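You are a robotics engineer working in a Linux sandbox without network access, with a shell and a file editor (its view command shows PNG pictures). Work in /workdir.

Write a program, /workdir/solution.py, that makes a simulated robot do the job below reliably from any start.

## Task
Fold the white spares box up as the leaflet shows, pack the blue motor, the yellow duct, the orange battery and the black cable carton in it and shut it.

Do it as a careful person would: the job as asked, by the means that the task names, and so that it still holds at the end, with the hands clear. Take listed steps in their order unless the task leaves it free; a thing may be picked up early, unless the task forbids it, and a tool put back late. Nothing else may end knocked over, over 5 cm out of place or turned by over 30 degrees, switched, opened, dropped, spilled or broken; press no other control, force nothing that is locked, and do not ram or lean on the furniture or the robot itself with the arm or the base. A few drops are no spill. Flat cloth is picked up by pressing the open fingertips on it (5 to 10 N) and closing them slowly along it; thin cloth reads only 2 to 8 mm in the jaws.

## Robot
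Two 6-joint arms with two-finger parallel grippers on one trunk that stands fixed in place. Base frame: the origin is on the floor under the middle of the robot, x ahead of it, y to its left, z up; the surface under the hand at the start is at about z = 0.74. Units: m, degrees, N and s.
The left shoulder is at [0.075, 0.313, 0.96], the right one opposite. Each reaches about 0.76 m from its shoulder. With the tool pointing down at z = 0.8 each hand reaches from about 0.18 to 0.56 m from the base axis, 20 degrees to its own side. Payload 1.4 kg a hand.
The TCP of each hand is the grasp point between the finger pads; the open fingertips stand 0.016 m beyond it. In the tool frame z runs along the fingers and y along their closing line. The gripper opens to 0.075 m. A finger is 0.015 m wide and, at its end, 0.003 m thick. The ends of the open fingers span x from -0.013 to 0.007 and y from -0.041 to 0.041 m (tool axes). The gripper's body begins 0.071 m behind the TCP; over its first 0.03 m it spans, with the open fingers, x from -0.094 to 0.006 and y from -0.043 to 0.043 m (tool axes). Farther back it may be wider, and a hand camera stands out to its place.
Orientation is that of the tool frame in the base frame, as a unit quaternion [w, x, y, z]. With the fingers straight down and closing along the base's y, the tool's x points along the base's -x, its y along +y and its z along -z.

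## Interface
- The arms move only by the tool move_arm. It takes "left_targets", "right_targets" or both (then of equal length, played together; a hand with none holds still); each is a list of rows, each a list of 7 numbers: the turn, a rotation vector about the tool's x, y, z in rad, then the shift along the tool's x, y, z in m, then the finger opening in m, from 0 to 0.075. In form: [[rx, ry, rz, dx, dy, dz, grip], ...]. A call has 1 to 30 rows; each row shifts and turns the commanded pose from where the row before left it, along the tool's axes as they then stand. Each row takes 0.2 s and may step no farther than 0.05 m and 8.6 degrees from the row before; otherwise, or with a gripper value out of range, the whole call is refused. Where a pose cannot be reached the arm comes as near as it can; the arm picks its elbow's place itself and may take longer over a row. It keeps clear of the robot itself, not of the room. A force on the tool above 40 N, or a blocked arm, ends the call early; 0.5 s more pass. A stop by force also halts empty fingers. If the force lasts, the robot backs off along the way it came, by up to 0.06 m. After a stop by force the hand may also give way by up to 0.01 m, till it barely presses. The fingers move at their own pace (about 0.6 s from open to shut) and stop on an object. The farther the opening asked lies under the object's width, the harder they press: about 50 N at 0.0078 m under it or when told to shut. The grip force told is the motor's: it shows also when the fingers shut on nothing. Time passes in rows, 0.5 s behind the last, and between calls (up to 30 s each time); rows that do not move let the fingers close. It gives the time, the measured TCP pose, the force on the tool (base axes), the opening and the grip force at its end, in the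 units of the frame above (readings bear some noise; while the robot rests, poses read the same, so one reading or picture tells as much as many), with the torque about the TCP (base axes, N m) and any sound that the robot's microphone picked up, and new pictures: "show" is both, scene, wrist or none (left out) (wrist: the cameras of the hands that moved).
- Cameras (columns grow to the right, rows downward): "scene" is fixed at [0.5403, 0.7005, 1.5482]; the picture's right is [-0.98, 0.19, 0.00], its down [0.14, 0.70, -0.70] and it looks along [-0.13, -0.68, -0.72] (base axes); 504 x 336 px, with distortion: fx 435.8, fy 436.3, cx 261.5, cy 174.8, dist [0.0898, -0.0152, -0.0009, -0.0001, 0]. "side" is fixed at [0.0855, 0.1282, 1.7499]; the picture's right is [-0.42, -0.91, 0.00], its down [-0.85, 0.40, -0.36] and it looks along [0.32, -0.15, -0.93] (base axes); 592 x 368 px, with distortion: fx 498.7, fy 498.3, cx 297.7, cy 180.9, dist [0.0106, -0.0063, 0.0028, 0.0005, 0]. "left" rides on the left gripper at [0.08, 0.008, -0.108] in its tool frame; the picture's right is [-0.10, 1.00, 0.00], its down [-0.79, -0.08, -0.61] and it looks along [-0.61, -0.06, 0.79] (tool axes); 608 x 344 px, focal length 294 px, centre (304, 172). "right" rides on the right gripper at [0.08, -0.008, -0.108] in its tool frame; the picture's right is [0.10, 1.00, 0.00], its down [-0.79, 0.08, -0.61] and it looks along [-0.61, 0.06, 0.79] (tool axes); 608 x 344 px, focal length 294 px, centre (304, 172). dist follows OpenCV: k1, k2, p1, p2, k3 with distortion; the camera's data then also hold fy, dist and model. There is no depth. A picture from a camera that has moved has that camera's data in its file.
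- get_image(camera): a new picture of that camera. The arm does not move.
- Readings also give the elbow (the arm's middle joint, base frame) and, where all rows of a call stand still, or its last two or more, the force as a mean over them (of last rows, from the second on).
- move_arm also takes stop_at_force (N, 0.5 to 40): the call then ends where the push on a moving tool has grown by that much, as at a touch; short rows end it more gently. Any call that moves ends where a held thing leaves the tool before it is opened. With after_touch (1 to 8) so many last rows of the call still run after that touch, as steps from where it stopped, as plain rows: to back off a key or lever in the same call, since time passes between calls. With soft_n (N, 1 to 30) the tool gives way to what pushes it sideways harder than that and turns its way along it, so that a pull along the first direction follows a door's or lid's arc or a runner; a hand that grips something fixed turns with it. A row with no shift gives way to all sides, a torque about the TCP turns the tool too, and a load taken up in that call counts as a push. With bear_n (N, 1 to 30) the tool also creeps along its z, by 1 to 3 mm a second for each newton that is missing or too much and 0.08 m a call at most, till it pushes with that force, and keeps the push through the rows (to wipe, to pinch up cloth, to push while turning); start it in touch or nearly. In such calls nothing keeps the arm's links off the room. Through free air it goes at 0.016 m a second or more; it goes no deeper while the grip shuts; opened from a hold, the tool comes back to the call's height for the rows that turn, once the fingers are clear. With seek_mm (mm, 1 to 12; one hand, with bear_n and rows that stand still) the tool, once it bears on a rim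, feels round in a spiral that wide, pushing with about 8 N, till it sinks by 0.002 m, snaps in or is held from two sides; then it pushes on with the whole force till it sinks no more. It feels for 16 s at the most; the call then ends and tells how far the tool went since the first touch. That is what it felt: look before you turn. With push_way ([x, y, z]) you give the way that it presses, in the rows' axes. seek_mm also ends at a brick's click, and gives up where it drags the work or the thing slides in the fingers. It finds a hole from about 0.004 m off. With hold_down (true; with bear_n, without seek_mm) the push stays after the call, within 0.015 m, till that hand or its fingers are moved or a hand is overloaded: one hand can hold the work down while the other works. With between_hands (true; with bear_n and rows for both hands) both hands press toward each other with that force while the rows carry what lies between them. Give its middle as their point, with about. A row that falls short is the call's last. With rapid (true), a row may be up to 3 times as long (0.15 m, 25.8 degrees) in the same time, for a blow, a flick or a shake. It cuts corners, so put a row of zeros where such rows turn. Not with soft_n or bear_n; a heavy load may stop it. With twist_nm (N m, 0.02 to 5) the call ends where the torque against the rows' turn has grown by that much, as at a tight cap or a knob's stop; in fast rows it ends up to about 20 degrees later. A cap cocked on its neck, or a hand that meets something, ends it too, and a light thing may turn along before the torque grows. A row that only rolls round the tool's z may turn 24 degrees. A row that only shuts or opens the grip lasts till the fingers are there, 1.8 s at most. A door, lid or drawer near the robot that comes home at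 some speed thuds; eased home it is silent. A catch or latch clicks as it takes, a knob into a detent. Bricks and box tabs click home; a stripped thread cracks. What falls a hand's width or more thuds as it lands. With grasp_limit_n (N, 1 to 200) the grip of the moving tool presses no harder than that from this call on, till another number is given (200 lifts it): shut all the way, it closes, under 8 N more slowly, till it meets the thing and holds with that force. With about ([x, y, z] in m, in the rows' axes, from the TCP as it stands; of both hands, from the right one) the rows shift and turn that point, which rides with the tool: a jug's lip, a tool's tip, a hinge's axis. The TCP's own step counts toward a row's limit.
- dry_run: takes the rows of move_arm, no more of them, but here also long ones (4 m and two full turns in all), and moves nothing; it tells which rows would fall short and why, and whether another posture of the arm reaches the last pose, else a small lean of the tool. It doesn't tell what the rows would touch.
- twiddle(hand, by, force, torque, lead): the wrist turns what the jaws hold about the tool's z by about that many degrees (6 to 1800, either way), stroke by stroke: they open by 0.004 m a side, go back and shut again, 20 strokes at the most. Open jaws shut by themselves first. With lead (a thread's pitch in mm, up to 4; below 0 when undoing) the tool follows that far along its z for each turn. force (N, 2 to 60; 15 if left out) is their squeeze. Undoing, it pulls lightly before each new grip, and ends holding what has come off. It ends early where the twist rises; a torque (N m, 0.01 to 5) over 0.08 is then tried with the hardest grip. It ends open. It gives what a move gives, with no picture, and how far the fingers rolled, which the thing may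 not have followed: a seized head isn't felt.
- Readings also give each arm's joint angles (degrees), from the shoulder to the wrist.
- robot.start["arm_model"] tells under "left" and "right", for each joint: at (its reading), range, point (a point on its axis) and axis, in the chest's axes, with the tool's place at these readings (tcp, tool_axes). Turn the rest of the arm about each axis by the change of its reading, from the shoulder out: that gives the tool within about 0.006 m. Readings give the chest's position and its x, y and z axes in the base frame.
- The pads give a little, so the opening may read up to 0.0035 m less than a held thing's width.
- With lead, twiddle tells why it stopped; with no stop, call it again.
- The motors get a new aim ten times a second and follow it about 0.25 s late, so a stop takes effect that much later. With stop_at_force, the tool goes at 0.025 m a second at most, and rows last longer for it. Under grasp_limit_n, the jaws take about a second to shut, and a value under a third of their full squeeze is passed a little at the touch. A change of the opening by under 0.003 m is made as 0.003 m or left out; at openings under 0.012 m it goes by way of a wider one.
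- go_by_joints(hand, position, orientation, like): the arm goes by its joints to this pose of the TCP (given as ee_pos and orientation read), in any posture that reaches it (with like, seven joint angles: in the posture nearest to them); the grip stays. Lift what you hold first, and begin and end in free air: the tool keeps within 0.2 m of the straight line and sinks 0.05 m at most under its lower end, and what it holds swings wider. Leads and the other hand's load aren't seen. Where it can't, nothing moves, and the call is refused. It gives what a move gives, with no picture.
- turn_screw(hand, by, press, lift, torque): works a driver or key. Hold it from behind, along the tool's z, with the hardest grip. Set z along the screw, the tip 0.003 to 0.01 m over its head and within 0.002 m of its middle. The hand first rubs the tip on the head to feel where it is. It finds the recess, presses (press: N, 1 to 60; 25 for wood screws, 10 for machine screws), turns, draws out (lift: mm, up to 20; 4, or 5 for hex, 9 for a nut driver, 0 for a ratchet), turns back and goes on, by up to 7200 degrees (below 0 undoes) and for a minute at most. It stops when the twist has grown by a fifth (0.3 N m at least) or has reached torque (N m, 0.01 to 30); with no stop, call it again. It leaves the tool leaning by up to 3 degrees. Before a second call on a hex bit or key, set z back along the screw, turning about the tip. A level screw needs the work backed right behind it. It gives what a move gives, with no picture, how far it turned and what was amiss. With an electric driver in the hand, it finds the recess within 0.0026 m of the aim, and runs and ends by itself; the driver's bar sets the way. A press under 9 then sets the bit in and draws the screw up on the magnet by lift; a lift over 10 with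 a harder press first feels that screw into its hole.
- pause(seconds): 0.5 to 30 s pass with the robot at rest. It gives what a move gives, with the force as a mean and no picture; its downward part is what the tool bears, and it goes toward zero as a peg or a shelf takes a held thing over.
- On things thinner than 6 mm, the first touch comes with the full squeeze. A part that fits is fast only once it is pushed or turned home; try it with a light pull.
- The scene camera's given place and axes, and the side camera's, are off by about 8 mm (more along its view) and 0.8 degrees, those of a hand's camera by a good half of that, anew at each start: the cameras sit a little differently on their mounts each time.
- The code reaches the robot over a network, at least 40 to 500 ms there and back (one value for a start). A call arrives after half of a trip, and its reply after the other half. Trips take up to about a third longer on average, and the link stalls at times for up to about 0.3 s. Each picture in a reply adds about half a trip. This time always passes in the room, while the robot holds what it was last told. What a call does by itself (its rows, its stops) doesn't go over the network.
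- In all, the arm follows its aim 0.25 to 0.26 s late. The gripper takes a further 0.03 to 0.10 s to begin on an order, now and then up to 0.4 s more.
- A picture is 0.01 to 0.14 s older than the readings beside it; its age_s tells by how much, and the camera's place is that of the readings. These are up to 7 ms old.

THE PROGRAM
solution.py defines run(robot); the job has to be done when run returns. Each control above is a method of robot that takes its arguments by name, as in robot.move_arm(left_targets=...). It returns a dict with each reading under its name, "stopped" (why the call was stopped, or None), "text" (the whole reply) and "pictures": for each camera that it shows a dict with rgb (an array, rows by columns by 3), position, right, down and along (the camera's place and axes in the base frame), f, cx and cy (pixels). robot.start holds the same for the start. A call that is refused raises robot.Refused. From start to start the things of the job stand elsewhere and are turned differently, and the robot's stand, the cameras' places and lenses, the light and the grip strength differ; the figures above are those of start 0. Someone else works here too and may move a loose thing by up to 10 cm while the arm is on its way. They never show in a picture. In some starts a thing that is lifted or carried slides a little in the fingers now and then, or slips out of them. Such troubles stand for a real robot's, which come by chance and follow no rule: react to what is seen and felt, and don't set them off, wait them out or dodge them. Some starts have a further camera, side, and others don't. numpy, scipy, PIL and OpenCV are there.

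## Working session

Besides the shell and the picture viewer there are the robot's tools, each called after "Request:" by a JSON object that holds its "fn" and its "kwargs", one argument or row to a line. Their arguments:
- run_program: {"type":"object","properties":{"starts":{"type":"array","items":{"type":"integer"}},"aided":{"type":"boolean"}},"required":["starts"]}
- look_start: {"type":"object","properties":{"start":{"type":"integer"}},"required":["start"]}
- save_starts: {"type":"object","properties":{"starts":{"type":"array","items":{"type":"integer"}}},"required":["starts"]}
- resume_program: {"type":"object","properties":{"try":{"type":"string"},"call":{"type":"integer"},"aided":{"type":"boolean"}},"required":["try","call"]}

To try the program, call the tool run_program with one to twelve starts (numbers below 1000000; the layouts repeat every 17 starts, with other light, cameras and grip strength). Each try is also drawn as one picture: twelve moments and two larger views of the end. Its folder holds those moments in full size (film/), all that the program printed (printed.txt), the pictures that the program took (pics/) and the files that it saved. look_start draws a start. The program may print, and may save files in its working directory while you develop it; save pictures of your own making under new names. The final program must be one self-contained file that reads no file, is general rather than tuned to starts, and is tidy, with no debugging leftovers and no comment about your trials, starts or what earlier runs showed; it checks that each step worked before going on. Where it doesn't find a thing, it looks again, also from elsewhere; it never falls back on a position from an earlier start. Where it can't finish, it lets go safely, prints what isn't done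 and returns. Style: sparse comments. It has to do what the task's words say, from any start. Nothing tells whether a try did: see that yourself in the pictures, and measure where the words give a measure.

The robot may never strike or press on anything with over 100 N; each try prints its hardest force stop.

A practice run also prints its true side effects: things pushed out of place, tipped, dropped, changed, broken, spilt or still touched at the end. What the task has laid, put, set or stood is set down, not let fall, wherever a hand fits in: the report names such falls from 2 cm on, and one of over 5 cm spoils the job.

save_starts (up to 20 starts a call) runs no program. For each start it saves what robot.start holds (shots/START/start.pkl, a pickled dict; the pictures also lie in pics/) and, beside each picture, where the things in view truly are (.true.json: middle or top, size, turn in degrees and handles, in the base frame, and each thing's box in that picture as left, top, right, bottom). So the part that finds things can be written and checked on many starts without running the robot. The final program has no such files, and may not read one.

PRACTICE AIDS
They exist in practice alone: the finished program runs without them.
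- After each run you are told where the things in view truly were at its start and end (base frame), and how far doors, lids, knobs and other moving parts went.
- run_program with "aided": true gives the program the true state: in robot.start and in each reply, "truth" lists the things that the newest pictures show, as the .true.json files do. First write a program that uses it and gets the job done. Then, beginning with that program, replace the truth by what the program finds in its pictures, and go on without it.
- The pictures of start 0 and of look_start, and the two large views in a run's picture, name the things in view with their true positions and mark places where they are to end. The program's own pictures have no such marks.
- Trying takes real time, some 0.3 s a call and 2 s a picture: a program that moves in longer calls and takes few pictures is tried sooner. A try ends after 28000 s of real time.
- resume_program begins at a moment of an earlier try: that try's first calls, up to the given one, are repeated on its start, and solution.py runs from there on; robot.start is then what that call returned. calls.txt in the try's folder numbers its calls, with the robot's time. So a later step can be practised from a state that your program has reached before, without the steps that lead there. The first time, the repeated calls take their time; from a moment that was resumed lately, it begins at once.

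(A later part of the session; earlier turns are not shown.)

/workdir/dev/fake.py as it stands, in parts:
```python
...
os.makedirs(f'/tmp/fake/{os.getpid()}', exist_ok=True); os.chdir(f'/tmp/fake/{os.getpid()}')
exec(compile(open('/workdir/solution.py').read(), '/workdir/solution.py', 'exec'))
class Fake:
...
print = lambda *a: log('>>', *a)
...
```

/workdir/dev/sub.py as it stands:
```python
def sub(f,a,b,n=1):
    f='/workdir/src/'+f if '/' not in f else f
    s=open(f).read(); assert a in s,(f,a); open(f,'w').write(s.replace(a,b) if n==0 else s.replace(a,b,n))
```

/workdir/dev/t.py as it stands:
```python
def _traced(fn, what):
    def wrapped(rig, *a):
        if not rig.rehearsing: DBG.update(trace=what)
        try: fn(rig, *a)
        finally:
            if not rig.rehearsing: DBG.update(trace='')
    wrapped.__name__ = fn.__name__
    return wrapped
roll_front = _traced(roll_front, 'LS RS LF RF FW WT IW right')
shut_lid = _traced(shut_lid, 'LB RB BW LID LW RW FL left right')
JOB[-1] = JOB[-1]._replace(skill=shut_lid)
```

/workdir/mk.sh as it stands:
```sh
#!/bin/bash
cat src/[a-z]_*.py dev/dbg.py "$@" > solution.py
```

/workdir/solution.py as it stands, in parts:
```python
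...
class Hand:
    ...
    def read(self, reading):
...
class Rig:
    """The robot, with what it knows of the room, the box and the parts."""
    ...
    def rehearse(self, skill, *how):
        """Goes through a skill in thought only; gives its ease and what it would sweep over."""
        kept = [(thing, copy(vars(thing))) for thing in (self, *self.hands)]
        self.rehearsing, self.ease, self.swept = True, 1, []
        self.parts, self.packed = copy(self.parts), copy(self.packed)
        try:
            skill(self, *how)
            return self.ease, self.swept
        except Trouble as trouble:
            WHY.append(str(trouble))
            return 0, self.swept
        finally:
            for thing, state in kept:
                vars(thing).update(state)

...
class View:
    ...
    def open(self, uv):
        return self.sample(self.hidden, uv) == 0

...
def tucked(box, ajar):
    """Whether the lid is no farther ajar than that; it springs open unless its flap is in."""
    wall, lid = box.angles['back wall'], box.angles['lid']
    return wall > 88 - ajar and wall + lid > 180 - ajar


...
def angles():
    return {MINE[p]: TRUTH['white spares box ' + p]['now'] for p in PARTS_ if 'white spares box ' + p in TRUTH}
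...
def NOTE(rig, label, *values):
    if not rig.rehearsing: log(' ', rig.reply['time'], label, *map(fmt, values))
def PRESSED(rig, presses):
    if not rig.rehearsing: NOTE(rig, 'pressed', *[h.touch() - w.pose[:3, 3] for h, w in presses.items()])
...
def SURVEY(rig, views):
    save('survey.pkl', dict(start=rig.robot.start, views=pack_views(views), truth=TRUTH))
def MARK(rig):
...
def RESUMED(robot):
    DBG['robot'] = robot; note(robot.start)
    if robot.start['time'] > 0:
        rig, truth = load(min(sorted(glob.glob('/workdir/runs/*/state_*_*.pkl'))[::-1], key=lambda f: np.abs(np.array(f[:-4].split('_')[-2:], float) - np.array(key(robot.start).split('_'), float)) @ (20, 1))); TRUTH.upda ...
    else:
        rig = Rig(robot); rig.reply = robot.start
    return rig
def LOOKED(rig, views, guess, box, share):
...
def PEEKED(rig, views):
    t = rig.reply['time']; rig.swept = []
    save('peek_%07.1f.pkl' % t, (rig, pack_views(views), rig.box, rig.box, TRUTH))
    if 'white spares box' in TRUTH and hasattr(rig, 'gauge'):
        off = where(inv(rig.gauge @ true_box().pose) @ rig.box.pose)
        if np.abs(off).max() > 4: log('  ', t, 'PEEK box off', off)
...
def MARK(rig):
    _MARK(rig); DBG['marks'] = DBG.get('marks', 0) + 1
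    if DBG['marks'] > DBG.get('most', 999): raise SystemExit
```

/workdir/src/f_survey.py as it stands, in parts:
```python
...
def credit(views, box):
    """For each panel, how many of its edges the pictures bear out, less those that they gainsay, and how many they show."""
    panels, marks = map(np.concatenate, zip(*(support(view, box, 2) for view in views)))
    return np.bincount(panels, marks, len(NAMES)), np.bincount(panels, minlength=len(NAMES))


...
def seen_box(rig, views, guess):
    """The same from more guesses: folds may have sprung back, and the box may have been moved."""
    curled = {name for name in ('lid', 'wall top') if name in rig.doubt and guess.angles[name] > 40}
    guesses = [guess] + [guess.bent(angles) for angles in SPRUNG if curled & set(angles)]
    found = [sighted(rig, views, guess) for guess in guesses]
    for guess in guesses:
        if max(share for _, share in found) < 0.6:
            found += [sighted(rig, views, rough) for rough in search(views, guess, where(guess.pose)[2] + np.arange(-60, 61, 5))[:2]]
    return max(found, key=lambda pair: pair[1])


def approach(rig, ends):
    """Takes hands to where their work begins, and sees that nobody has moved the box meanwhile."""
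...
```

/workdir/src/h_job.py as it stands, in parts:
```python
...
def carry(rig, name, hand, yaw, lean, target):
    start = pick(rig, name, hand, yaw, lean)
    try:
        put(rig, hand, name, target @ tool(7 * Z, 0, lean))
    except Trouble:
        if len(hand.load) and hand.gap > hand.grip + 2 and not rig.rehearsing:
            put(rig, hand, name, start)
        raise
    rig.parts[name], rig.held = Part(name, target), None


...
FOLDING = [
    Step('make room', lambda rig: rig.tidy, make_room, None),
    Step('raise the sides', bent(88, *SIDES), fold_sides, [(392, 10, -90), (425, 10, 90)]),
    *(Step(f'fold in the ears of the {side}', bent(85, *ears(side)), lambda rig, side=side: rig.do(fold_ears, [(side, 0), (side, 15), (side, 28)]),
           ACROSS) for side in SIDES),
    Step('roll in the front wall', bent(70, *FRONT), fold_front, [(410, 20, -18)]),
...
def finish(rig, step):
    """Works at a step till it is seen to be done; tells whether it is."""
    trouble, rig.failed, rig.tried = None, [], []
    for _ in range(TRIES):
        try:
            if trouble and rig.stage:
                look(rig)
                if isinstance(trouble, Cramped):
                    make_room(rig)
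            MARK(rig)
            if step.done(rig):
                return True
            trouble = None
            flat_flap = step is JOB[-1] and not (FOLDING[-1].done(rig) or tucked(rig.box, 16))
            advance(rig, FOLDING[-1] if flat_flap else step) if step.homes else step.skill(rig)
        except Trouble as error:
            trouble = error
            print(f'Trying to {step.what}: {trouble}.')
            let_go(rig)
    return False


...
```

```bash
cd /workdir && cat src/a_kin.py src/e_room.py; grep -n "SCORES\|WHY\|debug(\|SURVEY\|LOOKED\|PEEKED\|PRESSED\|MARK\|RESUMED" src/*.py | cut -c1-150; python3 -c "import pyflakes" ; python3 --version
```

```text
"""Folds the spares box, packs it and shuts it. Lengths are in mm, angles in degrees, forces in N."""
import re
from collections import namedtuple
from contextlib import suppress
from copy import copy
from functools import partial

import cv2
import numpy as np
from scipy.ndimage import map_coordinates
from scipy.optimize import least_squares, minimize
from scipy.signal import find_peaks
from scipy.spatial.transform import Rotation

X, Y, Z = np.eye(3)
TABLE = 740.0


class Trouble(Exception):
    pass


class Cramped(Trouble):
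    pass


# ---- frames ----

def frame(R=None, p=(0, 0, 0)):
    T = np.eye(4)
    T[:3, 3] = p
    if R is not None:
        T[:3, :3] = R
    return T


def shift(*p):
    return frame(p=np.ravel(p))


def turn(axis, angle, about=(0, 0, 0)):
    x, y, z = np.asarray(axis, float) * np.radians(angle)
    a = np.sqrt(x * x + y * y + z * z) + 1e-12
    K = np.array([[0, -z, y], [z, 0, -x], [-y, x, 0]]) / a
    R = np.eye(3) + np.sin(a) * K + (1 - np.cos(a)) * K @ K
    return frame(R, about - R @ about)


def inv(T):
    return frame(T[:3, :3].T, -T[:3, :3].T @ T[:3, 3])


def at(T, points):
    return np.asarray(points, float) @ T[:3, :3].T + T[:3, 3]


def spin(T):
    return Rotation.from_matrix(T[:3, :3]).as_rotvec(degrees=True)


def nudge(v):
    return shift(v[:3]) @ turn(v[3:6], 1)


def blend(A, B, t):
    return frame((A @ turn(spin(inv(A) @ B), t))[:3, :3], A[:3, 3] + t * (B[:3, 3] - A[:3, 3]))


def unit(v):
    return np.asarray(v, float) / (np.linalg.norm(v) + 1e-12)


def heading(v):
    return np.degrees(np.arctan2(v[1], v[0]))


def wrap(angle, period=360):
    return (angle + period / 2) % period - period / 2


def cos(angle):
    return np.cos(np.radians(angle))


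def sin(angle):
    return np.sin(np.radians(angle))


def tool(p, yaw=0, lean=0, roll=0):
    """A tool pose; with all angles 0 the fingers point down and close along y."""
    return shift(p) @ turn(Z, yaw) @ turn(X, roll) @ turn(Y, 180 - lean)


# ---- the arms ----

LIMITS = np.array([[-148, 173], [-88, 118], [18, 175], [-88, 88], [2, 178], [-118, 118.]])
STIFFNESS = np.radians([80e3, 80e3, 80e3, 10e3, 10e3, 10e3])
STICK = np.array([0.46, 0.85, 0.62, 0.42, 0.42, 0.4])
BACKLASH = np.array([0.17, 0, 0, 0, 0, 0])
SHOULDER = np.array([60., -300, 960])
UPPER, FORE, FORE_BEND = 264, np.hypot(60, 245), heading([245, 60])
WRIST_TO_TCP = np.array([44, 0, 166.4])
TCP_TO_TIP = np.array([-3., 0, 16])
JOINTS = [(SHOULDER, Z), ((20, 0, 0), Y), ((0, 0, UPPER), Y), ((-60, 0, 245), Y), ((0, 0, 74), X), ((0, 0, 0), Z)]
ZERO = np.array([0, 0, 0, 0, 90, 0])


def links(side, q):
    """The frames of the six joints and of the TCP; side is 1 for the left arm and -1 for the right."""
    frames = [np.eye(4)]
    for (offset, axis), angle in zip(JOINTS, q - ZERO):
        frames.append(frames[-1] @ shift(offset) @ turn(axis, angle))
    frames.append(frames[-1] @ shift(WRIST_TO_TCP))
    mirror = np.diag([1., -side, 1, 1])
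    return [mirror @ T @ mirror for T in frames[1:]]


def solve(side, T):
    """Joint angles for a pose of the TCP; out of reach, the elbow is straight."""
    mirror = np.diag([1., -side, 1, 1])
    T = mirror @ T @ mirror
    w = at(T, -WRIST_TO_TCP) - SHOULDER
    M = turn(Z, -heading(w)) @ T
    pitch = heading([M[2, 2], M[0, 2]]) % 360
    out, up = np.hypot(w[0], w[1]) - 20 - 74 * sin(pitch), w[2] - 74 * cos(pitch)
    bend = np.degrees(np.arccos(np.clip((out ** 2 + up ** 2 - UPPER ** 2 - FORE ** 2) / (2 * UPPER * FORE), -1, 1)))
    lift = heading([up, out]) - heading([UPPER + FORE * cos(bend), FORE * sin(bend)])
    return np.array([heading(w), lift, bend + FORE_BEND, pitch - lift - bend - FORE_BEND,
                     np.degrees(np.arccos(np.clip(M[1, 2], -1, 1))), heading([M[1, 1], M[1, 0]])])


def droop(q):
    """How far the wrist hangs off what its motors tell."""
    return np.array([0, 0, 0, sin(q[1:4].sum()), 1.05 * cos(q[4]), 0])


def margin(q):
    return min((q - LIMITS[:, 0]).min(), (LIMITS[:, 1] - q).min())


def jacobian(side, q):
    frames = links(side, q)
    tip = at(frames[-1], TCP_TO_TIP)
    axes = np.array([T[:3, :3] @ (axis * [-side, 1, -side]) for T, (_, axis) in zip(frames, JOINTS)])
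    arms = tip - np.array([T[:3, 3] for T in frames[:6]])
    return np.c_[np.cross(axes, arms), axes].T


FINGER = np.array([(x, r, z, r) for z, r, xs in ((12, 4, (-5, 2)), (2, 4, (-18, -8, 2)), (-12, 7, (-29, -15, -1)),
                                                 (-28, 10, (-41, -22, -4)), (-48, 14, (-66, -37, -8))) for x in xs], float)
PALM = np.array([(x, y, -75, 17) for x in (-78, -55, -33, -10) for y in (-32, -11, 11, 32)], float)
WRIST = np.array([(-44, 0, z, 33) for z in (-110, -140, -170, -205)], float)
CAMERA = np.array([(20, 0, -105, 9), (40, 0, -105, 9), (60, 0, -105, 9), (83, 0, -115, 19)], float)
TRUNK = np.array([(x, y, z, 0) for x in (-150, 160) for y in (-435, 435) for z in (772, 853)], float)


def body(frames, gap):
    """The arm as clusters of balls (x, y, z, radius): two fingers, palm, wrist, camera, forearm and upper arm."""
    finger = FINGER + [0, gap / 2, 0, 0]
    parts = [np.c_[at(frames[-1], balls[:, :3]), balls[:, 3]] for balls in (finger, finger * [1, -1, 1, 1], PALM, WRIST, CAMERA)]
    parts[3] = np.r_[parts[3], [(*at(frames[3], (-62, 0, 70)), 36)]]
    return parts + [np.c_[np.linspace(frames[i][:3, 3], frames[i + 1][:3, 3], 6), np.linspace(*radii, 6)]
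                    for i, radii in ((2, (62, 42)), (1, (55, 55)))]


def between(a, b):
    return (np.linalg.norm(a[:, None, :3] - b[:, :3], axis=2) - a[:, 3:] - b[:, 3]).min()


def from_trunk(points):
    return np.minimum(np.linalg.norm(np.maximum(TRUNK[0, :3] - points, points - TRUNK[-1, :3]).clip(0), axis=1),
                      np.linalg.norm(np.abs(points) - np.abs(SHOULDER) + 25 * Z, axis=1) - 62)


# ---- the table and what stands on it ----

FLOOR = np.dstack([GRID, np.full(GRID.shape[:2], TABLE)])


def middle_of(values, axis):
    return np.ma.median(np.ma.masked_invalid(values), axis).filled(np.nan)


def apart_from(thing):
    return thing.distance(FLOOR.reshape(-1, 3)).reshape(GRID.shape[:2])


def table_edge(lines, places):
    """The innermost place at which the pictures change colour along a whole line."""
    steps = np.log(lines[:, 2:] / lines[:, :-2])
    step = np.where(np.isfinite(steps[..., 0]).sum(2) > 30, np.abs(middle_of(steps, 2)).sum(2), np.nan)
    step = np.nan_to_num(middle_of(step, 0))
    return places[max(find_peaks(step, prominence=0.15)[0], default=-1) + 1]


class Room:
    def __init__(self, views, box, parts=()):
        for view in views:
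            view.hide([part.balls() for part in parts])
        blank = apart_from(box)
        maps = np.array([view.from_above() + 8 for view in views])
        names = np.array([view.name for view in views])
        self.greys = {name: middle_of(maps[names == name][:, np.abs(blank - 35) < 25].reshape(-1, 3), 0) for name in set(names)}
        maps /= np.array([self.greys[name] for name in names])[:, None, None]
        maps[:, blank < 8] = np.nan
        self.near = table_edge(maps[:, 10:80, 85:255], GRID[10:80, 0, 0])
        self.right = table_edge(maps[:, 45:130, 10:105].swapaxes(1, 2), GRID[0, 10:105, 1])
        plain = (np.abs(np.log(maps.mean(3)) + 0.1) < 0.4) & (maps.max(3) < 1.13 * maps.min(3))
        seen = np.isfinite(maps[..., 0])
        self.bare = np.any([cv2.erode(np.uint8(p | ~s), np.ones((3, 3))) & s for p, s in zip(plain, seen)], 0) | (blank < 14)
        for part in parts:
            self.bare |= apart_from(part) < 16
        filled = ~self.bare & (seen.any(0) | (GRID[..., 0] > 560)) & self.bears(FLOOR)
        filled = cv2.morphologyEx(np.uint8(filled), cv2.MORPH_OPEN, np.ones((3, 3)))
        filled |= np.maximum.accumulate(cv2.morphologyEx(filled, cv2.MORPH_OPEN, np.ones((1, 55))) & (GRID[..., 0] > 480), 0)
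        self.apart = CELL * (1 + cv2.distanceTransform(1 - filled, cv2.DIST_L2, 5) - cv2.distanceTransform(filled, cv2.DIST_L2, 5))

    def bears(self, points, spare=8):
        return (points[..., 0] > self.near + spare) & (points[..., 1] > self.right + spare)

    def distance(self, points):
        """Things are taken to be steep hills on their footprints."""
        beside, height = self.apart[cell(points)], points[:, 2] - TABLE
        return np.max([beside, (1.8 * beside + height - 20) / 2.06, height - 280], 0)


Kind = namedtuple('Kind', 'size layers tint berth')  # layers: height and inset; tint: log of red and blue over green
KINDS = {'black cable carton': Kind((68, 28, 18), [(0, 0), (18, 0)], None, (17, 6, 90)),
         'orange battery': Kind((68, 20, 20), [(0, 4), (4, 0.5), (16, 0.5), (20, 4)], (0.8, -0.8), (-20, 6, 90)),
         'yellow duct': Kind((48, 48, 26), [(0, -2), (2, -2), (26, 2)], (0.2, -1.3), (66, 2, 0)),
         'blue motor': Kind((50, 50, 28), [(0, 0), (28, 0)], (-0.55, 0.45), (-65, 2, 0))}


class Part:
    """A thing to pack; its frame lies under its middle, x along its length."""

    def __init__(self, name, pose):
        self.name, self.pose = name, pose
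        self.size = np.array(KINDS[name].size, float)
        self.round = self.size[0] == self.size[1]

    def points(self):
        angles = np.arange(0, 360, 15)
        ring = np.c_[cos(angles), sin(angles)] if self.round else np.array([(-1, -1), (-1, 1), (1, -1), (1, 1)])
        return at(self.pose, np.vstack([np.c_[ring * (self.size[:2] / 2 - inset), np.full(len(ring), z)]
                                        for z, inset in KINDS[self.name].layers]))

    def balls(self):
        length, width, height = self.size
        points = [(x * (length - width) / 2, 0, height / 2) for x in (-1, 0, 1)]
        return np.c_[at(self.pose, points), np.full(3, width / 2 + 2)]

    def distance(self, points):
        local = np.abs(at(inv(self.pose), points) - Z * self.size / 2)
        if self.round:
            local[:, 0], local[:, 1] = np.hypot(local[:, 0], local[:, 1]), 0
        return np.linalg.norm((local - self.size / 2).clip(0), axis=1)


def tinted(view, grey, name):
    """How much each pixel has the part's colour, from 0 to 1, or NaN where the robot is."""
    rgb = (view.rgb + 8) / grey
    hue, tint = np.log(rgb[..., ::2] / rgb[..., 1:2]), KINDS[name].tint
    if tint is None:
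        share = ((0.78 - rgb.max(2)) / 0.28).clip(0, 1) * (2 - 7 * np.linalg.norm(hue, axis=2)).clip(0, 1)
    else:
        along, across = np.moveaxis(hue @ np.array([tint, (-tint[1], tint[0])]).T / np.dot(tint, tint), 2, 0)
        share = (2 * along - 0.3).clip(0, 1) * (2 - 4.5 * np.abs(across) / (np.abs(along) + 0.05)).clip(0, 1)
    size = int(np.clip(5 * view.focal[0] / (view.eye[2, 3] - TABLE), 2, 8)) * 2 + 1
    share = cv2.morphologyEx(cv2.medianBlur(np.float32(share), 3), cv2.MORPH_CLOSE, np.ones((size, size)))
    return np.where(view.hidden > 0, np.nan, share)


def likeness(views, images, part, reach):
    """How sharply the part's colour ends at its outline, from 0 to 1."""
    points, total, weight = part.points(), 0, 1e-3
    for view, image in zip(views, images):
        uv = view.pixels(points)
        scale = view.focal[0] / np.linalg.norm(points.mean(0) - view.eye[:3, 3])
        ring = cv2.convexHull(np.float32(uv))[:, 0]
        if len(ring) > 2 and uv.min() > -500:
            ring = np.r_[ring, ring[:1]]
            length = np.r_[0, np.cumsum(np.linalg.norm(np.diff(ring, axis=0), axis=1))]
            ring = np.array([np.interp(np.linspace(0, length[-1], 49), length, column) for column in ring.T]).T
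            normals = np.diff(ring, axis=0)[:, ::-1] * [1, -1] * 48 / length[-1]
            offsets = max(reach * scale, 1.5) * np.array([-1, -0.4, 0.4, 1])
            fall = view.sample(image, (ring[1:] + ring[:-1])[:, None] / 2 + offsets[:, None] * normals[:, None]) @ [1, 1, -1, -1]
            total += scale * np.nansum(fall) / 96
            weight += scale * (0.9 * np.isfinite(fall).mean() + 0.1 * np.isfinite(fall).any())
    return total / weight


def find_part(rig, views, name):
    """The part as the pictures show it, or None; it is sought where it was, then all over the table."""
    images = [tinted(view, rig.room.greys[view.name], name) for view in views]

    def fitted(x, y, yaw, floor):
        part = lambda v: Part(name, shift(0, 0, floor) @ spot(*v))
        v = np.array([x, y, yaw], float)
        for reach in (7, 2.5):
            v = minimize(lambda v: -likeness(views, images, part(v), reach), v, method='Nelder-Mead',
                         options=dict(initial_simplex=v + reach * np.r_[np.eye(3), [np.zeros(3)]], xatol=0.3, fatol=0.01)).x
        return likeness(views, images, part(v), 4), part(v)

    found = []
    if name in rig.parts:
        found.append(fitted(*where(rig.parts[name].pose), rig.parts[name].pose[2, 3] - TABLE))
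    if not found or found[0][0] < 0.5:
        shares = np.array([view.sample(image, view.pixels(FLOOR + 12 * Z)) for view, image in zip(views, images)])
        votes = np.float32(np.nansum(shares, 0) / (np.isfinite(shares).sum(0) + 0.5))
        round_it = FLOOR[:25, :25].reshape(-1, 3)
        stencils = [Part(name, spot(*GRID[12, 12], yaw)).distance(round_it).reshape(25, 25) for yaw in range(0, 180, 15)]
        fits = np.array([cv2.filter2D(votes, -1, (d < 1) / (d < 1).sum() - (np.abs(d - 10) < 5) / (np.abs(d - 10) < 5).sum()) for d in stencils])
        fits *= rig.room.bears(FLOOR, 0) & (GRID[..., 0] < 760) & (np.abs(GRID[..., 1]) < 520)
        for other in rig.parts.values():
            fits *= (other.name == name) | (apart_from(other) > 3)
        for _ in range(3):
            k, *index = np.unravel_index(fits.argmax(), fits.shape)
            found.append(fitted(*GRID[tuple(index)], 15 * k, 0))
            fits *= np.linalg.norm(GRID - GRID[tuple(index)], axis=2) > 50
            if found[-1][0] > 0.48:
                break
    score, part = max(found, key=lambda pair: pair[0])
    SCORES[name] = [round(s, 2) for s, _ in found]
    return part if score > 0.35 else None
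src/b_rig.py:157:        debug(self)
src/b_rig.py:306:            WHY.append(str(trouble))
src/e_room.py:152:    SCORES[name] = [round(s, 2) for s, _ in found]
src/f_survey.py:114:    SURVEY(rig, views)
src/f_survey.py:204:        PEEKED(rig, views)
src/f_survey.py:222:        found[-1] = LOOKED(rig, views, rig.box, *found[-1]), found[-1][1]
src/g_skills.py:46:    PRESSED(rig, presses)
src/h_job.py:252:            MARK(rig)
src/h_job.py:266:    rig = RESUMED(robot)
Python 3.13.15Traceback (most recent call last):
  File "<string>", line 1, in <module>
    import pyflakes
ModuleNotFoundError: No module named 'pyflakes'
```

```bash
cd /workdir && export OMP_NUM_THREADS=1 OPENBLAS_NUM_THREADS=1 && python3 - <<'E'
exec(open('/workdir/dev/sub.py').read())
sub('f_survey.py', """    return max(found, key=lambda pair: pair[1])


def approach""", """    return max(found, key=lambda pair: np.sum(credit(views, pair[0]), 1) @ (1, -0.3))


def approach""")
sub('h_job.py', "not (FOLDING[-1].done(rig) or tucked(rig.box, 16))", "rig.box.angles['flap'] < 22 and not tucked(rig.box, 16)")
E
cat > release.py <<'E'
import ast, glob, re, sys
text = ''.join(open(f).read() for f in sorted(glob.glob('/workdir/src/[a-z]_*.py')))
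text = re.sub(r'(?m)^ *(NOTE\(|PRESSED\(|MARK\(|SURVEY\(|PEEKED\(|debug\(|WHY\.append|SCORES\[|found\[-1\] = LOOKED).*\n', '', text)
text = text.replace('RESUMED(robot)', 'Rig(robot)').replace("except Trouble as trouble:\n            return 0", "except Trouble:\n            return 0")
tree = ast.parse(text)
names = [n for n in ast.walk(tree) if isinstance(n, ast.Name)]
loads = {n.id for n in names if isinstance(n.ctx, ast.Load)} | {n.attr for n in ast.walk(tree) if isinstance(n, ast.Attribute) and isinstance(n.ctx, ast.Load)}
for n in ast.walk(tree):
    if isinstance(n, (ast.FunctionDef, ast.ClassDef)) and n.name not in loads and n.name not in ('run', '__init__'): print('unused def', n.name)
    if isinstance(n, ast.alias) and (n.asname or n.name) not in loads: print('unused import', n.name)
    if isinstance(n, ast.Attribute) and isinstance(n.ctx, ast.Store) and n.attr not in loads: print('unused attr', n.attr)
    if isinstance(n, ast.FunctionDef):
        used = {m.id for m in ast.walk(n) if isinstance(m, ast.Name) and isinstance(m.ctx, ast.Load)}
        for v in {m.id for m in ast.walk(n) if isinstance(m, ast.Name) and isinstance(m.ctx, ast.Store)} | {a.arg for a in n.args.args}:
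            if v not in used and v not in ('_', 'self'): print('unused in', n.name, v)
for n in tree.body:
    if isinstance(n, ast.Assign):
        for m in ast.walk(n):
            if isinstance(m, ast.Name) and isinstance(m.ctx, ast.Store) and m.id not in loads and m.id != '_': print('unused global', m.id)
import builtins
stores = {n.id for n in names if isinstance(n.ctx, ast.Store)} | {n.name for n in ast.walk(tree) if isinstance(n, (ast.FunctionDef, ast.ClassDef, ast.ExceptHandler))} \
    | {n.arg for n in ast.walk(tree) if isinstance(n, ast.arg)} | {n.asname or n.name for n in ast.walk(tree) if isinstance(n, ast.alias)} | set(dir(builtins))
print('undefined', {n.id for n in names} - stores)
open(sys.argv[1] if len(sys.argv) > 1 else '/workdir/solution.py', 'w').write(text)
print(text.count('\n'), 'lines; longest', max(map(len, text.splitlines())))
E
python3 release.py /tmp/rel.py; ./mk.sh; time python3 dev/fake.py 16 3 2>&1 | tail -12 | cut -c1-220
```

```text
undefined set()
2064 lines; longest 156
16 time 694 calls 343 cpu 49 {'parks': 1, 'moves': 10}
3 time 680 calls 338 cpu 24 {'parks': 2, 'moves': 8}
real	1m14.465s
user	1m14.179s
sys	0m0.216s
```

```bash
cd /workdir && ./mk.sh dev/t.py && cp -r src bak/src_2230
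```

```text
(no output)
```

Request:
{"fn": "run_program", "kwargs": {
  "starts": [51,52,54,55,57,60,61,62,63,64,65,67],
  "aided": true
}}

```text
start 51: the program ran to its end; ended at 878 s after 716 calls; force stops 0; side effects: none; picture: runs/076_start51/film.png
truly, at the start (base frame, m): white spares box middle [0.442, 0.069, 0.741], turned 101.0 degrees; blue motor middle [0.34, 0.307, 0.754], turned -18.0 degrees; white spares box inside top [0.44, 0.069, 0.743], turned 101.0 degrees; yellow duct middle [0.546, 0.265, 0.753], turned 122.0 degrees; orange battery middle [0.26, -0.199, 0.75], turned -120.0 degrees; black cable carton middle [0.348, -0.211, 0.749], turned -78.0 degrees; white spares box left lid wing middle [0.309, -0.071, 0.741], turned to 0.0 degrees (shut 90.0, open 0.0); white spares box left back ear middle [0.387, -0.066, 0.741], turned to 0.0 degrees (shut 90.0, open 0.0); white spares box left side middle [0.465, -0.051, 0.741], turned to 0.0 degrees (shut 90.0, open 0.0); white spares box lid middle [0.29, 0.04, 0.741], turned to -0.0 degrees (shut 90.0, open 0.0); white spares box right back ear middle [0.341, 0.174, 0.741], turned to 0.0 degrees (shut 90.0, open 0.0); white spares box lid flap middle [0.221, 0.026, 0.741], turned to 0.0 degrees (shut 90.0, open 0.0); white spares box back wall middle [0.363, 0.054, 0.741], turned to -0.0 degrees (shut 90.0, open 0.0); white spares box right lid wing middle [0.266, 0.149, 0.741], turned to 0.0 degrees (shut 90.0, open 0.0); white spares box right side middle [0.418, 0.189, 0.741], turned to 0.0 degrees (shut 90.0, open 0.0); white spares box left front ear middle [0.545, -0.035, 0.741], turned to -0.0 degrees (shut 90.0, open 0.0)
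truly, at the end (base frame, m): white spares box middle [0.373, -0.032, 0.741], turned 4.0 degrees; white spares box inside top [0.373, -0.03, 0.743], turned 4.0 degrees; desk fan motor middle [0.31, 0.67, 0.778], turned -90.0 degrees; front guard middle [0.465, 0.545, 0.767], turned -90.0 degrees; propeller middle [0.477, 0.715, 0.752], turned -75.0 degrees; white spares box wall top middle [0.377, -0.088, 0.783], turned to 79.2 degrees (shut 90.0, open 0.0)
truly, parts that move: white spares box left lid wing turns from 90 (shut) to 0 (open) degrees: 0 at the start, 0 to 158.1 on the way, 90 at the end; white spares box left back ear turns from 90 (shut) to 0 (open) degrees: 0 at the start, -73.8 to 159 on the way, 89.4 at the end; white spares box left side turns from 90 (shut) to 0 (open) degrees: 0 at the start, -0.1 to 159.2 on the way, 91.7 at the end; white spares box lid turns from 90 (shut) to 0 (open) degrees: -0 at the start, -0.1 to 96.3 on the way, 95.8 at the end; white spares box right back ear turns from 90 (shut) to 0 (open) degrees: 0 at the start, -76.2 to 158.4 on the way, 89.4 at the end; white spares box lid flap turns from 90 (shut) to 0 (open) degrees: 0 at the start, -10.1 to 120.5 on the way, 83.6 at the end; white spares box back wall turns from 90 (shut) to 0 (open) degrees: -0 at the start, -0.4 to 90.7 on the way, 87.1 at the end; white spares box right lid wing turns from 90 (shut) to 0 (open) degrees: 0 at the start, 0 to 156.9 on the way, 89.2 at the end
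Trying to raise the lid: the arm fell short.
The box is folded, packed and shut.

start 52: the program ran to its end; ended at 1084 s after 776 calls; force stops 1, the hardest at 40 N; side effects: none; picture: runs/076_start52/film.png
truly, at the start (base frame, m): white spares box middle [0.416, 0.074, 0.741], turned 70.0 degrees; blue motor middle [0.542, 0.318, 0.754], turned 79.0 degrees; white spares box inside top [0.415, 0.075, 0.743], turned 70.0 degrees; yellow duct middle [0.383, 0.293, 0.753], turned -23.0 degrees; orange battery middle [0.495, -0.211, 0.75], turned 147.0 degrees; black cable carton middle [0.394, -0.202, 0.749], turned -25.0 degrees; white spares box left side middle [0.373, -0.041, 0.741], turned to 0.0 degrees (shut 90.0, open 0.0); white spares box left back ear middle [0.3, -0.013, 0.741], turned to 0.0 degrees (shut 90.0, open 0.0); white spares box right lid wing middle [0.309, 0.234, 0.741], turned to 0.0 degrees (shut 90.0, open 0.0); white spares box left front ear middle [0.45, -0.069, 0.741], turned to 0.0 degrees (shut 90.0, open 0.0); white spares box right back ear middle [0.385, 0.216, 0.741], turned to 0.0 degrees (shut 90.0, open 0.0); white spares box left lid wing middle [0.23, 0.024, 0.741], turned to 0.0 degrees (shut 90.0, open 0.0); white spares box lid middle [0.272, 0.128, 0.741], turned to -0.0 degrees (shut 90.0, open 0.0); white spares box back wall middle [0.342, 0.102, 0.741], turned to -0.0 degrees (shut 90.0, open 0.0); white spares box lid flap middle [0.206, 0.152, 0.741], turned to -0.0 degrees (shut 90.0, open 0.0); white spares box right side middle [0.459, 0.188, 0.741], turned to 0.0 degrees (shut 90.0, open 0.0)
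truly, at the end (base frame, m): white spares box inside top [0.35, -0.03, 0.743], turned 5.0 degrees; spinner nut middle [0.415, 0.455, 0.749], turned -90.0 degrees; guard ring nut middle [0.41, 0.535, 0.746], turned -90.0 degrees; desk fan motor middle [0.41, 0.62, 0.778], turned -90.0 degrees; front guard middle [0.565, 0.495, 0.767], turned -90.0 degrees; white spares box wall top middle [0.354, -0.087, 0.783], turned to 80.5 degrees (shut 90.0, open 0.0); white spares box front wall middle [0.355, -0.09, 0.762], turned to 89.4 degrees (shut 90.0, open 0.0)
truly, parts that move: white spares box left side turns from 90 (shut) to 0 (open) degrees: 0 at the start, -0.1 to 159.7 on the way, 90 at the end; white spares box left back ear turns from 90 (shut) to 0 (open) degrees: 0 at the start, -74.9 to 156 on the way, 89.3 at the end; white spares box right lid wing turns from 90 (shut) to 0 (open) degrees: 0 at the start, 0 to 156.5 on the way, 89.5 at the end; white spares box left front ear turns from 90 (shut) to 0 (open) degrees: 0 at the start, -75 to 160.9 on the way, 89.5 at the end; white spares box right back ear turns from 90 (shut) to 0 (open) degrees: 0 at the start, -75.7 to 158.3 on the way, 89.3 at the end; white spares box left lid wing turns from 90 (shut) to 0 (open) degrees: 0 at the start, 0 to 158 on the way, 90.3 at the end; white spares box lid turns from 90 (shut) to 0 (open) degrees: -0 at the start, -0.2 to 95.6 on the way, 93.7 at the end; white spares box back wall turns from 90 (shut) to 0 (open) degrees: -0 at the start, -0.3 to 90.7 on the way, 86.9 at the end
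Trying to raise the lid: the arm fell short.
The box is folded, packed and shut.

start 54: the program ran to its end; ended at 1242 s after 858 calls; force stops 2, the hardest at 40 N; side effects: none; picture: runs/076_start54/film.png
truly, at the start (base frame, m): white spares box middle [0.431, 0.058, 0.741], turned -65.0 degrees; blue motor middle [0.549, 0.329, 0.754], turned -21.0 degrees; white spares box inside top [0.432, 0.059, 0.743], turned -65.0 degrees; yellow duct middle [0.364, 0.364, 0.753], turned -78.0 degrees; orange battery middle [0.472, -0.148, 0.75], turned 64.0 degrees; black cable carton middle [0.669, -0.094, 0.749], turned 158.0 degrees; guard ring nut middle [0.41, 0.585, 0.746], turned -90.0 degrees; desk fan motor middle [0.41, 0.67, 0.778], turned -90.0 degrees; spinner nut middle [0.415, 0.505, 0.749], turned -90.0 degrees; front guard middle [0.565, 0.545, 0.767], turned -90.0 degrees; propeller middle [0.577, 0.715, 0.752], turned -75.0 degrees; desk fan base middle [0.495, 0.885, 0.769], turned -90.0 degrees; white spares box right front ear middle [0.408, -0.086, 0.741], turned to -0.0 degrees (shut 90.0, open 0.0)
truly, at the end (base frame, m): white spares box inside top [0.37, -0.03, 0.743], turned 4.0 degrees; spinner nut middle [0.415, 0.505, 0.749], turned -90.0 degrees; guard ring nut middle [0.41, 0.585, 0.746], turned -90.0 degrees; desk fan motor middle [0.41, 0.67, 0.778], turned -90.0 degrees; front guard middle [0.565, 0.545, 0.767], turned -90.0 degrees
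truly, parts that move: white spares box right front ear turns from 90 (shut) to 0 (open) degrees: -0 at the start, -71.2 to 158.2 on the way, 89.5 at the end; white spares box left side turns from 90 (shut) to 0 (open) degrees: 0 at the start, -0.1 to 160.4 on the way, 91.5 at the end; white spares box left back ear turns from 90 (shut) to 0 (open) degrees: 0 at the start, -77.7 to 168.2 on the way, 90.1 at the end; white spares box left front ear turns from 90 (shut) to 0 (open) degrees: -0 at the start, -77.7 to 158.1 on the way, 89.5 at the end; white spares box front wall turns from 90 (shut) to 0 (open) degrees: -0 at the start, -0.1 to 90.8 on the way, 89.3 at the end; white spares box wall top turns from 90 (shut) to 0 (open) degrees: -0 at the start, -0.1 to 98.6 on the way, 82.8 at the end; white spares box inner wall turns from 90 (shut) to 0 (open) degrees: 0 at the start, 0 to 108 on the way, 96.1 at the end; white spares box back wall turns from 90 (shut) to 0 (open) degrees: -0 at the start, -0.3 to 90.9 on the way, 87 at the end
Trying to make room: the arm fell short.
Trying to make room: stopped in row 2 (right hand): the force on the tool passed its limit at 40 N (the readings are from after the stop); the commanded pose is now the measured one.
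Trying to fold in the ears of the left side: the fingers missed the left front ear.
The box is folded, packed and shut.

start 55: the program ran to its end; ended at 1033 s after 798 calls; force stops 0; side effects: none; picture: runs/076_start55/film.png
truly, at the start (base frame, m): white spares box middle [0.444, -0.065, 0.741], turned -107.0 degrees; blue motor middle [0.565, 0.163, 0.754], turned 112.0 degrees; white spares box inside top [0.445, -0.065, 0.743], turned -107.0 degrees; yellow duct middle [0.453, 0.17, 0.753], turned -113.0 degrees; orange battery middle [0.469, -0.282, 0.75], turned 101.0 degrees; black cable carton middle [0.638, -0.285, 0.749], turned -123.0 degrees; guard ring nut middle [0.41, 0.435, 0.746], turned -90.0 degrees; desk fan motor middle [0.41, 0.52, 0.778], turned -90.0 degrees; spinner nut middle [0.415, 0.355, 0.749], turned -90.0 degrees; front guard middle [0.565, 0.395, 0.767], turned -90.0 degrees; propeller middle [0.577, 0.565, 0.752], turned -75.0 degrees; white spares box right front ear middle [0.33, -0.157, 0.741], turned to -0.0 degrees (shut 90.0, open 0.0); white spares box right side middle [0.408, -0.181, 0.741], turned to 0.0 degrees (shut 90.0, open 0.0); desk fan base middle [0.495, 0.735, 0.769], turned -90.0 degrees; white spares box left front ear middle [0.402, 0.076, 0.741], turned to -0.0 degrees (shut 90.0, open 0.0); white spares box right back ear middle [0.483, -0.204, 0.741], turned to 0.0 degrees (shut 90.0, open 0.0)
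truly, at the end (base frame, m): white spares box inside top [0.364, -0.036, 0.743], turned 5.0 degrees; guard ring nut middle [0.41, 0.435, 0.746], turned -90.0 degrees; spinner nut middle [0.415, 0.355, 0.749], turned -90.0 degrees; front guard middle [0.565, 0.395, 0.767], turned -90.0 degrees; propeller middle [0.577, 0.565, 0.752], turned -75.0 degrees; white spares box wall top middle [0.369, -0.094, 0.783], turned to 79.4 degrees (shut 90.0, open 0.0)
truly, parts that move: white spares box right front ear turns from 90 (shut) to 0 (open) degrees: -0 at the start, -76.9 to 159.2 on the way, 89.5 at the end; white spares box right side turns from 90 (shut) to 0 (open) degrees: 0 at the start, -0.1 to 160.1 on the way, 90.6 at the end; white spares box left front ear turns from 90 (shut) to 0 (open) degrees: -0 at the start, -77.7 to 157.3 on the way, 89.5 at the end; white spares box right back ear turns from 90 (shut) to 0 (open) degrees: 0 at the start, -76.9 to 166 on the way, 89.5 at the end; white spares box wall top turns from 90 (shut) to 0 (open) degrees: -0 at the start, -0 to 98.8 on the way, 79.4 at the end; white spares box inner wall turns from 90 (shut) to 0 (open) degrees: 0 at the start, 0 to 111.9 on the way, 99.4 at the end; white spares box front wall turns from 90 (shut) to 0 (open) degrees: -0 at the start, -0.1 to 90.8 on the way, 89.4 at the end; white spares box left side turns from 90 (shut) to 0 (open) degrees: 0 at the start, -0.1 to 160.3 on the way, 91.3 at the end
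The box is folded, packed and shut.

start 57: the program ran to its end; ended at 1099 s after 833 calls; force stops 2, the hardest at 40 N; side effects: none; picture: runs/076_start57/film.png
truly, at the start (base frame, m): white spares box middle [0.371, -0.07, 0.741], turned -108.0 degrees; blue motor middle [0.477, 0.234, 0.754], turned -65.0 degrees; white spares box inside top [0.373, -0.071, 0.743], turned -108.0 degrees; yellow duct middle [0.441, 0.118, 0.753], turned -11.0 degrees; orange battery middle [0.321, -0.312, 0.75], turned -59.0 degrees; black cable carton middle [0.488, -0.353, 0.749], turned -95.0 degrees; white spares box right side middle [0.333, -0.186, 0.741], turned to 0.0 degrees (shut 90.0, open 0.0); white spares box right front ear middle [0.256, -0.16, 0.741], turned to -0.0 degrees (shut 90.0, open 0.0); white spares box right back ear middle [0.408, -0.211, 0.741], turned to 0.0 degrees (shut 90.0, open 0.0); guard ring nut middle [0.36, 0.435, 0.746], turned -90.0 degrees; desk fan motor middle [0.36, 0.52, 0.778], turned -90.0 degrees; spinner nut middle [0.365, 0.355, 0.749], turned -90.0 degrees; white spares box right lid wing middle [0.485, -0.226, 0.741], turned to 0.0 degrees (shut 90.0, open 0.0); white spares box front wall middle [0.296, -0.045, 0.741], turned to -0.0 degrees (shut 90.0, open 0.0); white spares box back wall middle [0.447, -0.095, 0.741], turned to -0.0 degrees (shut 90.0, open 0.0); white spares box wall top middle [0.273, -0.037, 0.741], turned to -0.0 degrees (shut 90.0, open 0.0)
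truly, at the end (base frame, m): white spares box inside top [0.374, -0.034, 0.743], turned 15.0 degrees; desk fan motor middle [0.36, 0.52, 0.778], turned -89.0 degrees; spinner nut middle [0.365, 0.355, 0.749], turned -90.0 degrees; front guard middle [0.515, 0.395, 0.767], turned -90.0 degrees; propeller middle [0.527, 0.565, 0.752], turned -75.0 degrees; desk fan base middle [0.445, 0.735, 0.769], turned -90.0 degrees
truly, parts that move: white spares box right side turns from 90 (shut) to 0 (open) degrees: 0 at the start, -0.1 to 160.2 on the way, 90.7 at the end; white spares box right front ear turns from 90 (shut) to 0 (open) degrees: -0 at the start, -77.1 to 158.6 on the way, 89.5 at the end; white spares box right back ear turns from 90 (shut) to 0 (open) degrees: 0 at the start, -77.1 to 167.6 on the way, 89.8 at the end; white spares box right lid wing turns from 90 (shut) to 0 (open) degrees: 0 at the start, 0 to 157.5 on the way, 90.2 at the end; white spares box front wall turns from 90 (shut) to 0 (open) degrees: -0 at the start, -0.1 to 90.8 on the way, 89.3 at the end; white spares box back wall turns from 90 (shut) to 0 (open) degrees: -0 at the start, -0.5 to 90.9 on the way, 87.1 at the end; white spares box wall top turns from 90 (shut) to 0 (open) degrees: -0 at the start, -0.1 to 98.6 on the way, 81.6 at the end; white spares box left side turns from 90 (shut) to 0 (open) degrees: 0 at the start, -0.1 to 160.1 on the way, 91.7 at the end
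Trying to raise the sides: the left side still lies flat.
Trying to raise the sides: the left side still lies flat.
The box is folded, packed and shut.

start 60: the program ran to its end; ended at 1148 s after 785 calls; force stops 0; side effects: none; picture: runs/076_start60/film.png
truly, at the start (base frame, m): white spares box middle [0.372, -0.009, 0.741], turned -178.0 degrees; blue motor middle [0.363, 0.293, 0.754], turned 112.0 degrees; white spares box inside top [0.372, -0.011, 0.743], turned -178.0 degrees; yellow duct middle [0.234, 0.279, 0.753], turned -159.0 degrees; orange battery middle [0.263, -0.267, 0.75], turned -101.0 degrees; black cable carton middle [0.477, -0.306, 0.749], turned -77.0 degrees; white spares box lid middle [0.377, -0.163, 0.741], turned to -0.0 degrees (shut 90.0, open 0.0); white spares box lid flap middle [0.38, -0.233, 0.741], turned to 0.0 degrees (shut 90.0, open 0.0); white spares box inner wall middle [0.368, 0.118, 0.741], turned to 0.0 degrees (shut 90.0, open 0.0); white spares box back wall middle [0.375, -0.089, 0.741], turned to -0.0 degrees (shut 90.0, open 0.0); white spares box wall top middle [0.369, 0.095, 0.741], turned to -0.0 degrees (shut 90.0, open 0.0); white spares box right lid wing middle [0.266, -0.169, 0.741], turned to 0.0 degrees (shut 90.0, open 0.0); white spares box front wall middle [0.37, 0.071, 0.741], turned to -0.0 degrees (shut 90.0, open 0.0); white spares box left lid wing middle [0.489, -0.162, 0.741], turned to 0.0 degrees (shut 90.0, open 0.0); white spares box right back ear middle [0.253, -0.092, 0.741], turned to 0.0 degrees (shut 90.0, open 0.0); white spares box right front ear middle [0.248, 0.068, 0.741], turned to -0.0 degrees (shut 90.0, open 0.0)
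truly, at the end (base frame, m): white spares box inside top [0.371, -0.021, 0.743], turned 15.0 degrees; guard ring nut middle [0.31, 0.485, 0.746], turned -90.0 degrees; desk fan motor middle [0.31, 0.57, 0.778], turned -90.0 degrees; spinner nut middle [0.315, 0.405, 0.749], turned -90.0 degrees; front guard middle [0.465, 0.445, 0.767], turned -90.0 degrees; propeller middle [0.477, 0.615, 0.752], turned -75.0 degrees; desk fan base middle [0.395, 0.785, 0.769], turned -90.0 degrees
truly, parts that move: white spares box lid turns from 90 (shut) to 0 (open) degrees: -0 at the start, -0.2 to 95.9 on the way, 94.9 at the end; white spares box lid flap turns from 90 (shut) to 0 (open) degrees: 0 at the start, -11.1 to 130.1 on the way, 84.5 at the end; white spares box inner wall turns from 90 (shut) to 0 (open) degrees: 0 at the start, 0 to 110.3 on the way, 96.3 at the end; white spares box back wall turns from 90 (shut) to 0 (open) degrees: -0 at the start, -0.5 to 90.7 on the way, 87 at the end; white spares box wall top turns from 90 (shut) to 0 (open) degrees: -0 at the start, -0.1 to 98.7 on the way, 82.6 at the end; white spares box right lid wing turns from 90 (shut) to 0 (open) degrees: 0 at the start, 0 to 157.2 on the way, 90.7 at the end; white spares box front wall turns from 90 (shut) to 0 (open) degrees: -0 at the start, -0.1 to 90.9 on the way, 89.3 at the end; white spares box left lid wing turns from 90 (shut) to 0 (open) degrees: 0 at the start, 0 to 157.6 on the way, 90.6 at the end
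The box is folded, packed and shut.

start 61: the program ran to its end; ended at 1561 s after 1079 calls; force stops 1, the hardest at 40 N; side effects: none; picture: runs/076_start61/film.png
truly, at the start (base frame, m): white spares box middle [0.258, -0.127, 0.741], turned -90.0 degrees; blue motor middle [0.496, 0.023, 0.754], turned -42.0 degrees; white spares box inside top [0.259, -0.127, 0.743], turned -90.0 degrees; yellow duct middle [0.46, 0.225, 0.753], turned 76.0 degrees; orange battery middle [0.43, -0.344, 0.75], turned -67.0 degrees; black cable carton middle [0.338, -0.335, 0.749], turned 120.0 degrees; spinner nut middle [0.265, 0.355, 0.749], turned -90.0 degrees; front guard middle [0.415, 0.395, 0.767], turned -90.0 degrees; guard ring nut middle [0.26, 0.435, 0.746], turned -90.0 degrees; white spares box right back ear middle [0.336, -0.249, 0.741], turned to 0.0 degrees (shut 90.0, open 0.0); white spares box right side middle [0.257, -0.249, 0.741], turned to 0.0 degrees (shut 90.0, open 0.0); propeller middle [0.427, 0.565, 0.752], turned -75.0 degrees; white spares box right lid wing middle [0.413, -0.24, 0.741], turned to 0.0 degrees (shut 90.0, open 0.0); white spares box right front ear middle [0.175, -0.248, 0.741], turned to 0.0 degrees (shut 90.0, open 0.0); white spares box back wall middle [0.337, -0.128, 0.741], turned to -0.0 degrees (shut 90.0, open 0.0); white spares box lid middle [0.412, -0.128, 0.741], turned to -0.0 degrees (shut 90.0, open 0.0)
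truly, at the end (base frame, m): white spares box inside top [0.364, -0.034, 0.743], turned 4.0 degrees; spinner nut middle [0.265, 0.355, 0.749], turned -90.0 degrees; front guard middle [0.415, 0.395, 0.767], turned -90.0 degrees; white spares box wall top middle [0.368, -0.092, 0.783], turned to 83.2 degrees (shut 90.0, open 0.0)
truly, parts that move: white spares box right back ear turns from 90 (shut) to 0 (open) degrees: 0 at the start, -76 to 157.6 on the way, 89.4 at the end; white spares box right side turns from 90 (shut) to 0 (open) degrees: 0 at the start, -0.1 to 159.9 on the way, 91.7 at the end; white spares box right lid wing turns from 90 (shut) to 0 (open) degrees: 0 at the start, 0 to 157.2 on the way, 90.3 at the end; white spares box right front ear turns from 90 (shut) to 0 (open) degrees: 0 at the start, -76.1 to 164 on the way, 89.5 at the end; white spares box back wall turns from 90 (shut) to 0 (open) degrees: -0 at the start, -0.5 to 90.7 on the way, 87 at the end; white spares box lid turns from 90 (shut) to 0 (open) degrees: -0 at the start, -0.2 to 95.7 on the way, 94 at the end; white spares box front wall turns from 90 (shut) to 0 (open) degrees: -0 at the start, -0.1 to 90.8 on the way, 89.3 at the end; white spares box left side turns from 90 (shut) to 0 (open) degrees: 0 at the start, -0.1 to 159.2 on the way, 89.8 at the end
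Trying to fold in the ears of the left side: the fingers missed the left front ear.
Trying to fold in the ears of the left side: the fingers missed the left front ear.
Trying to fold in the ears of the left side: the arm fell short.
Trying to fold in the ears of the left side: the arm fell short.
Trying to fold in the ears of the left side: the fingers missed the left front ear.
Trying to fold in the ears of the left side: the arm fell short.
Trying to fold in the ears of the right side: the fingers missed the right back ear.
Trying to fold in the ears of the right side: the fingers missed the right back ear.
The box is folded, packed and shut.

start 62: the program ran to its end; ended at 1240 s after 792 calls; force stops 1, the hardest at 40 N; side effects: none; picture: runs/076_start62/film.png
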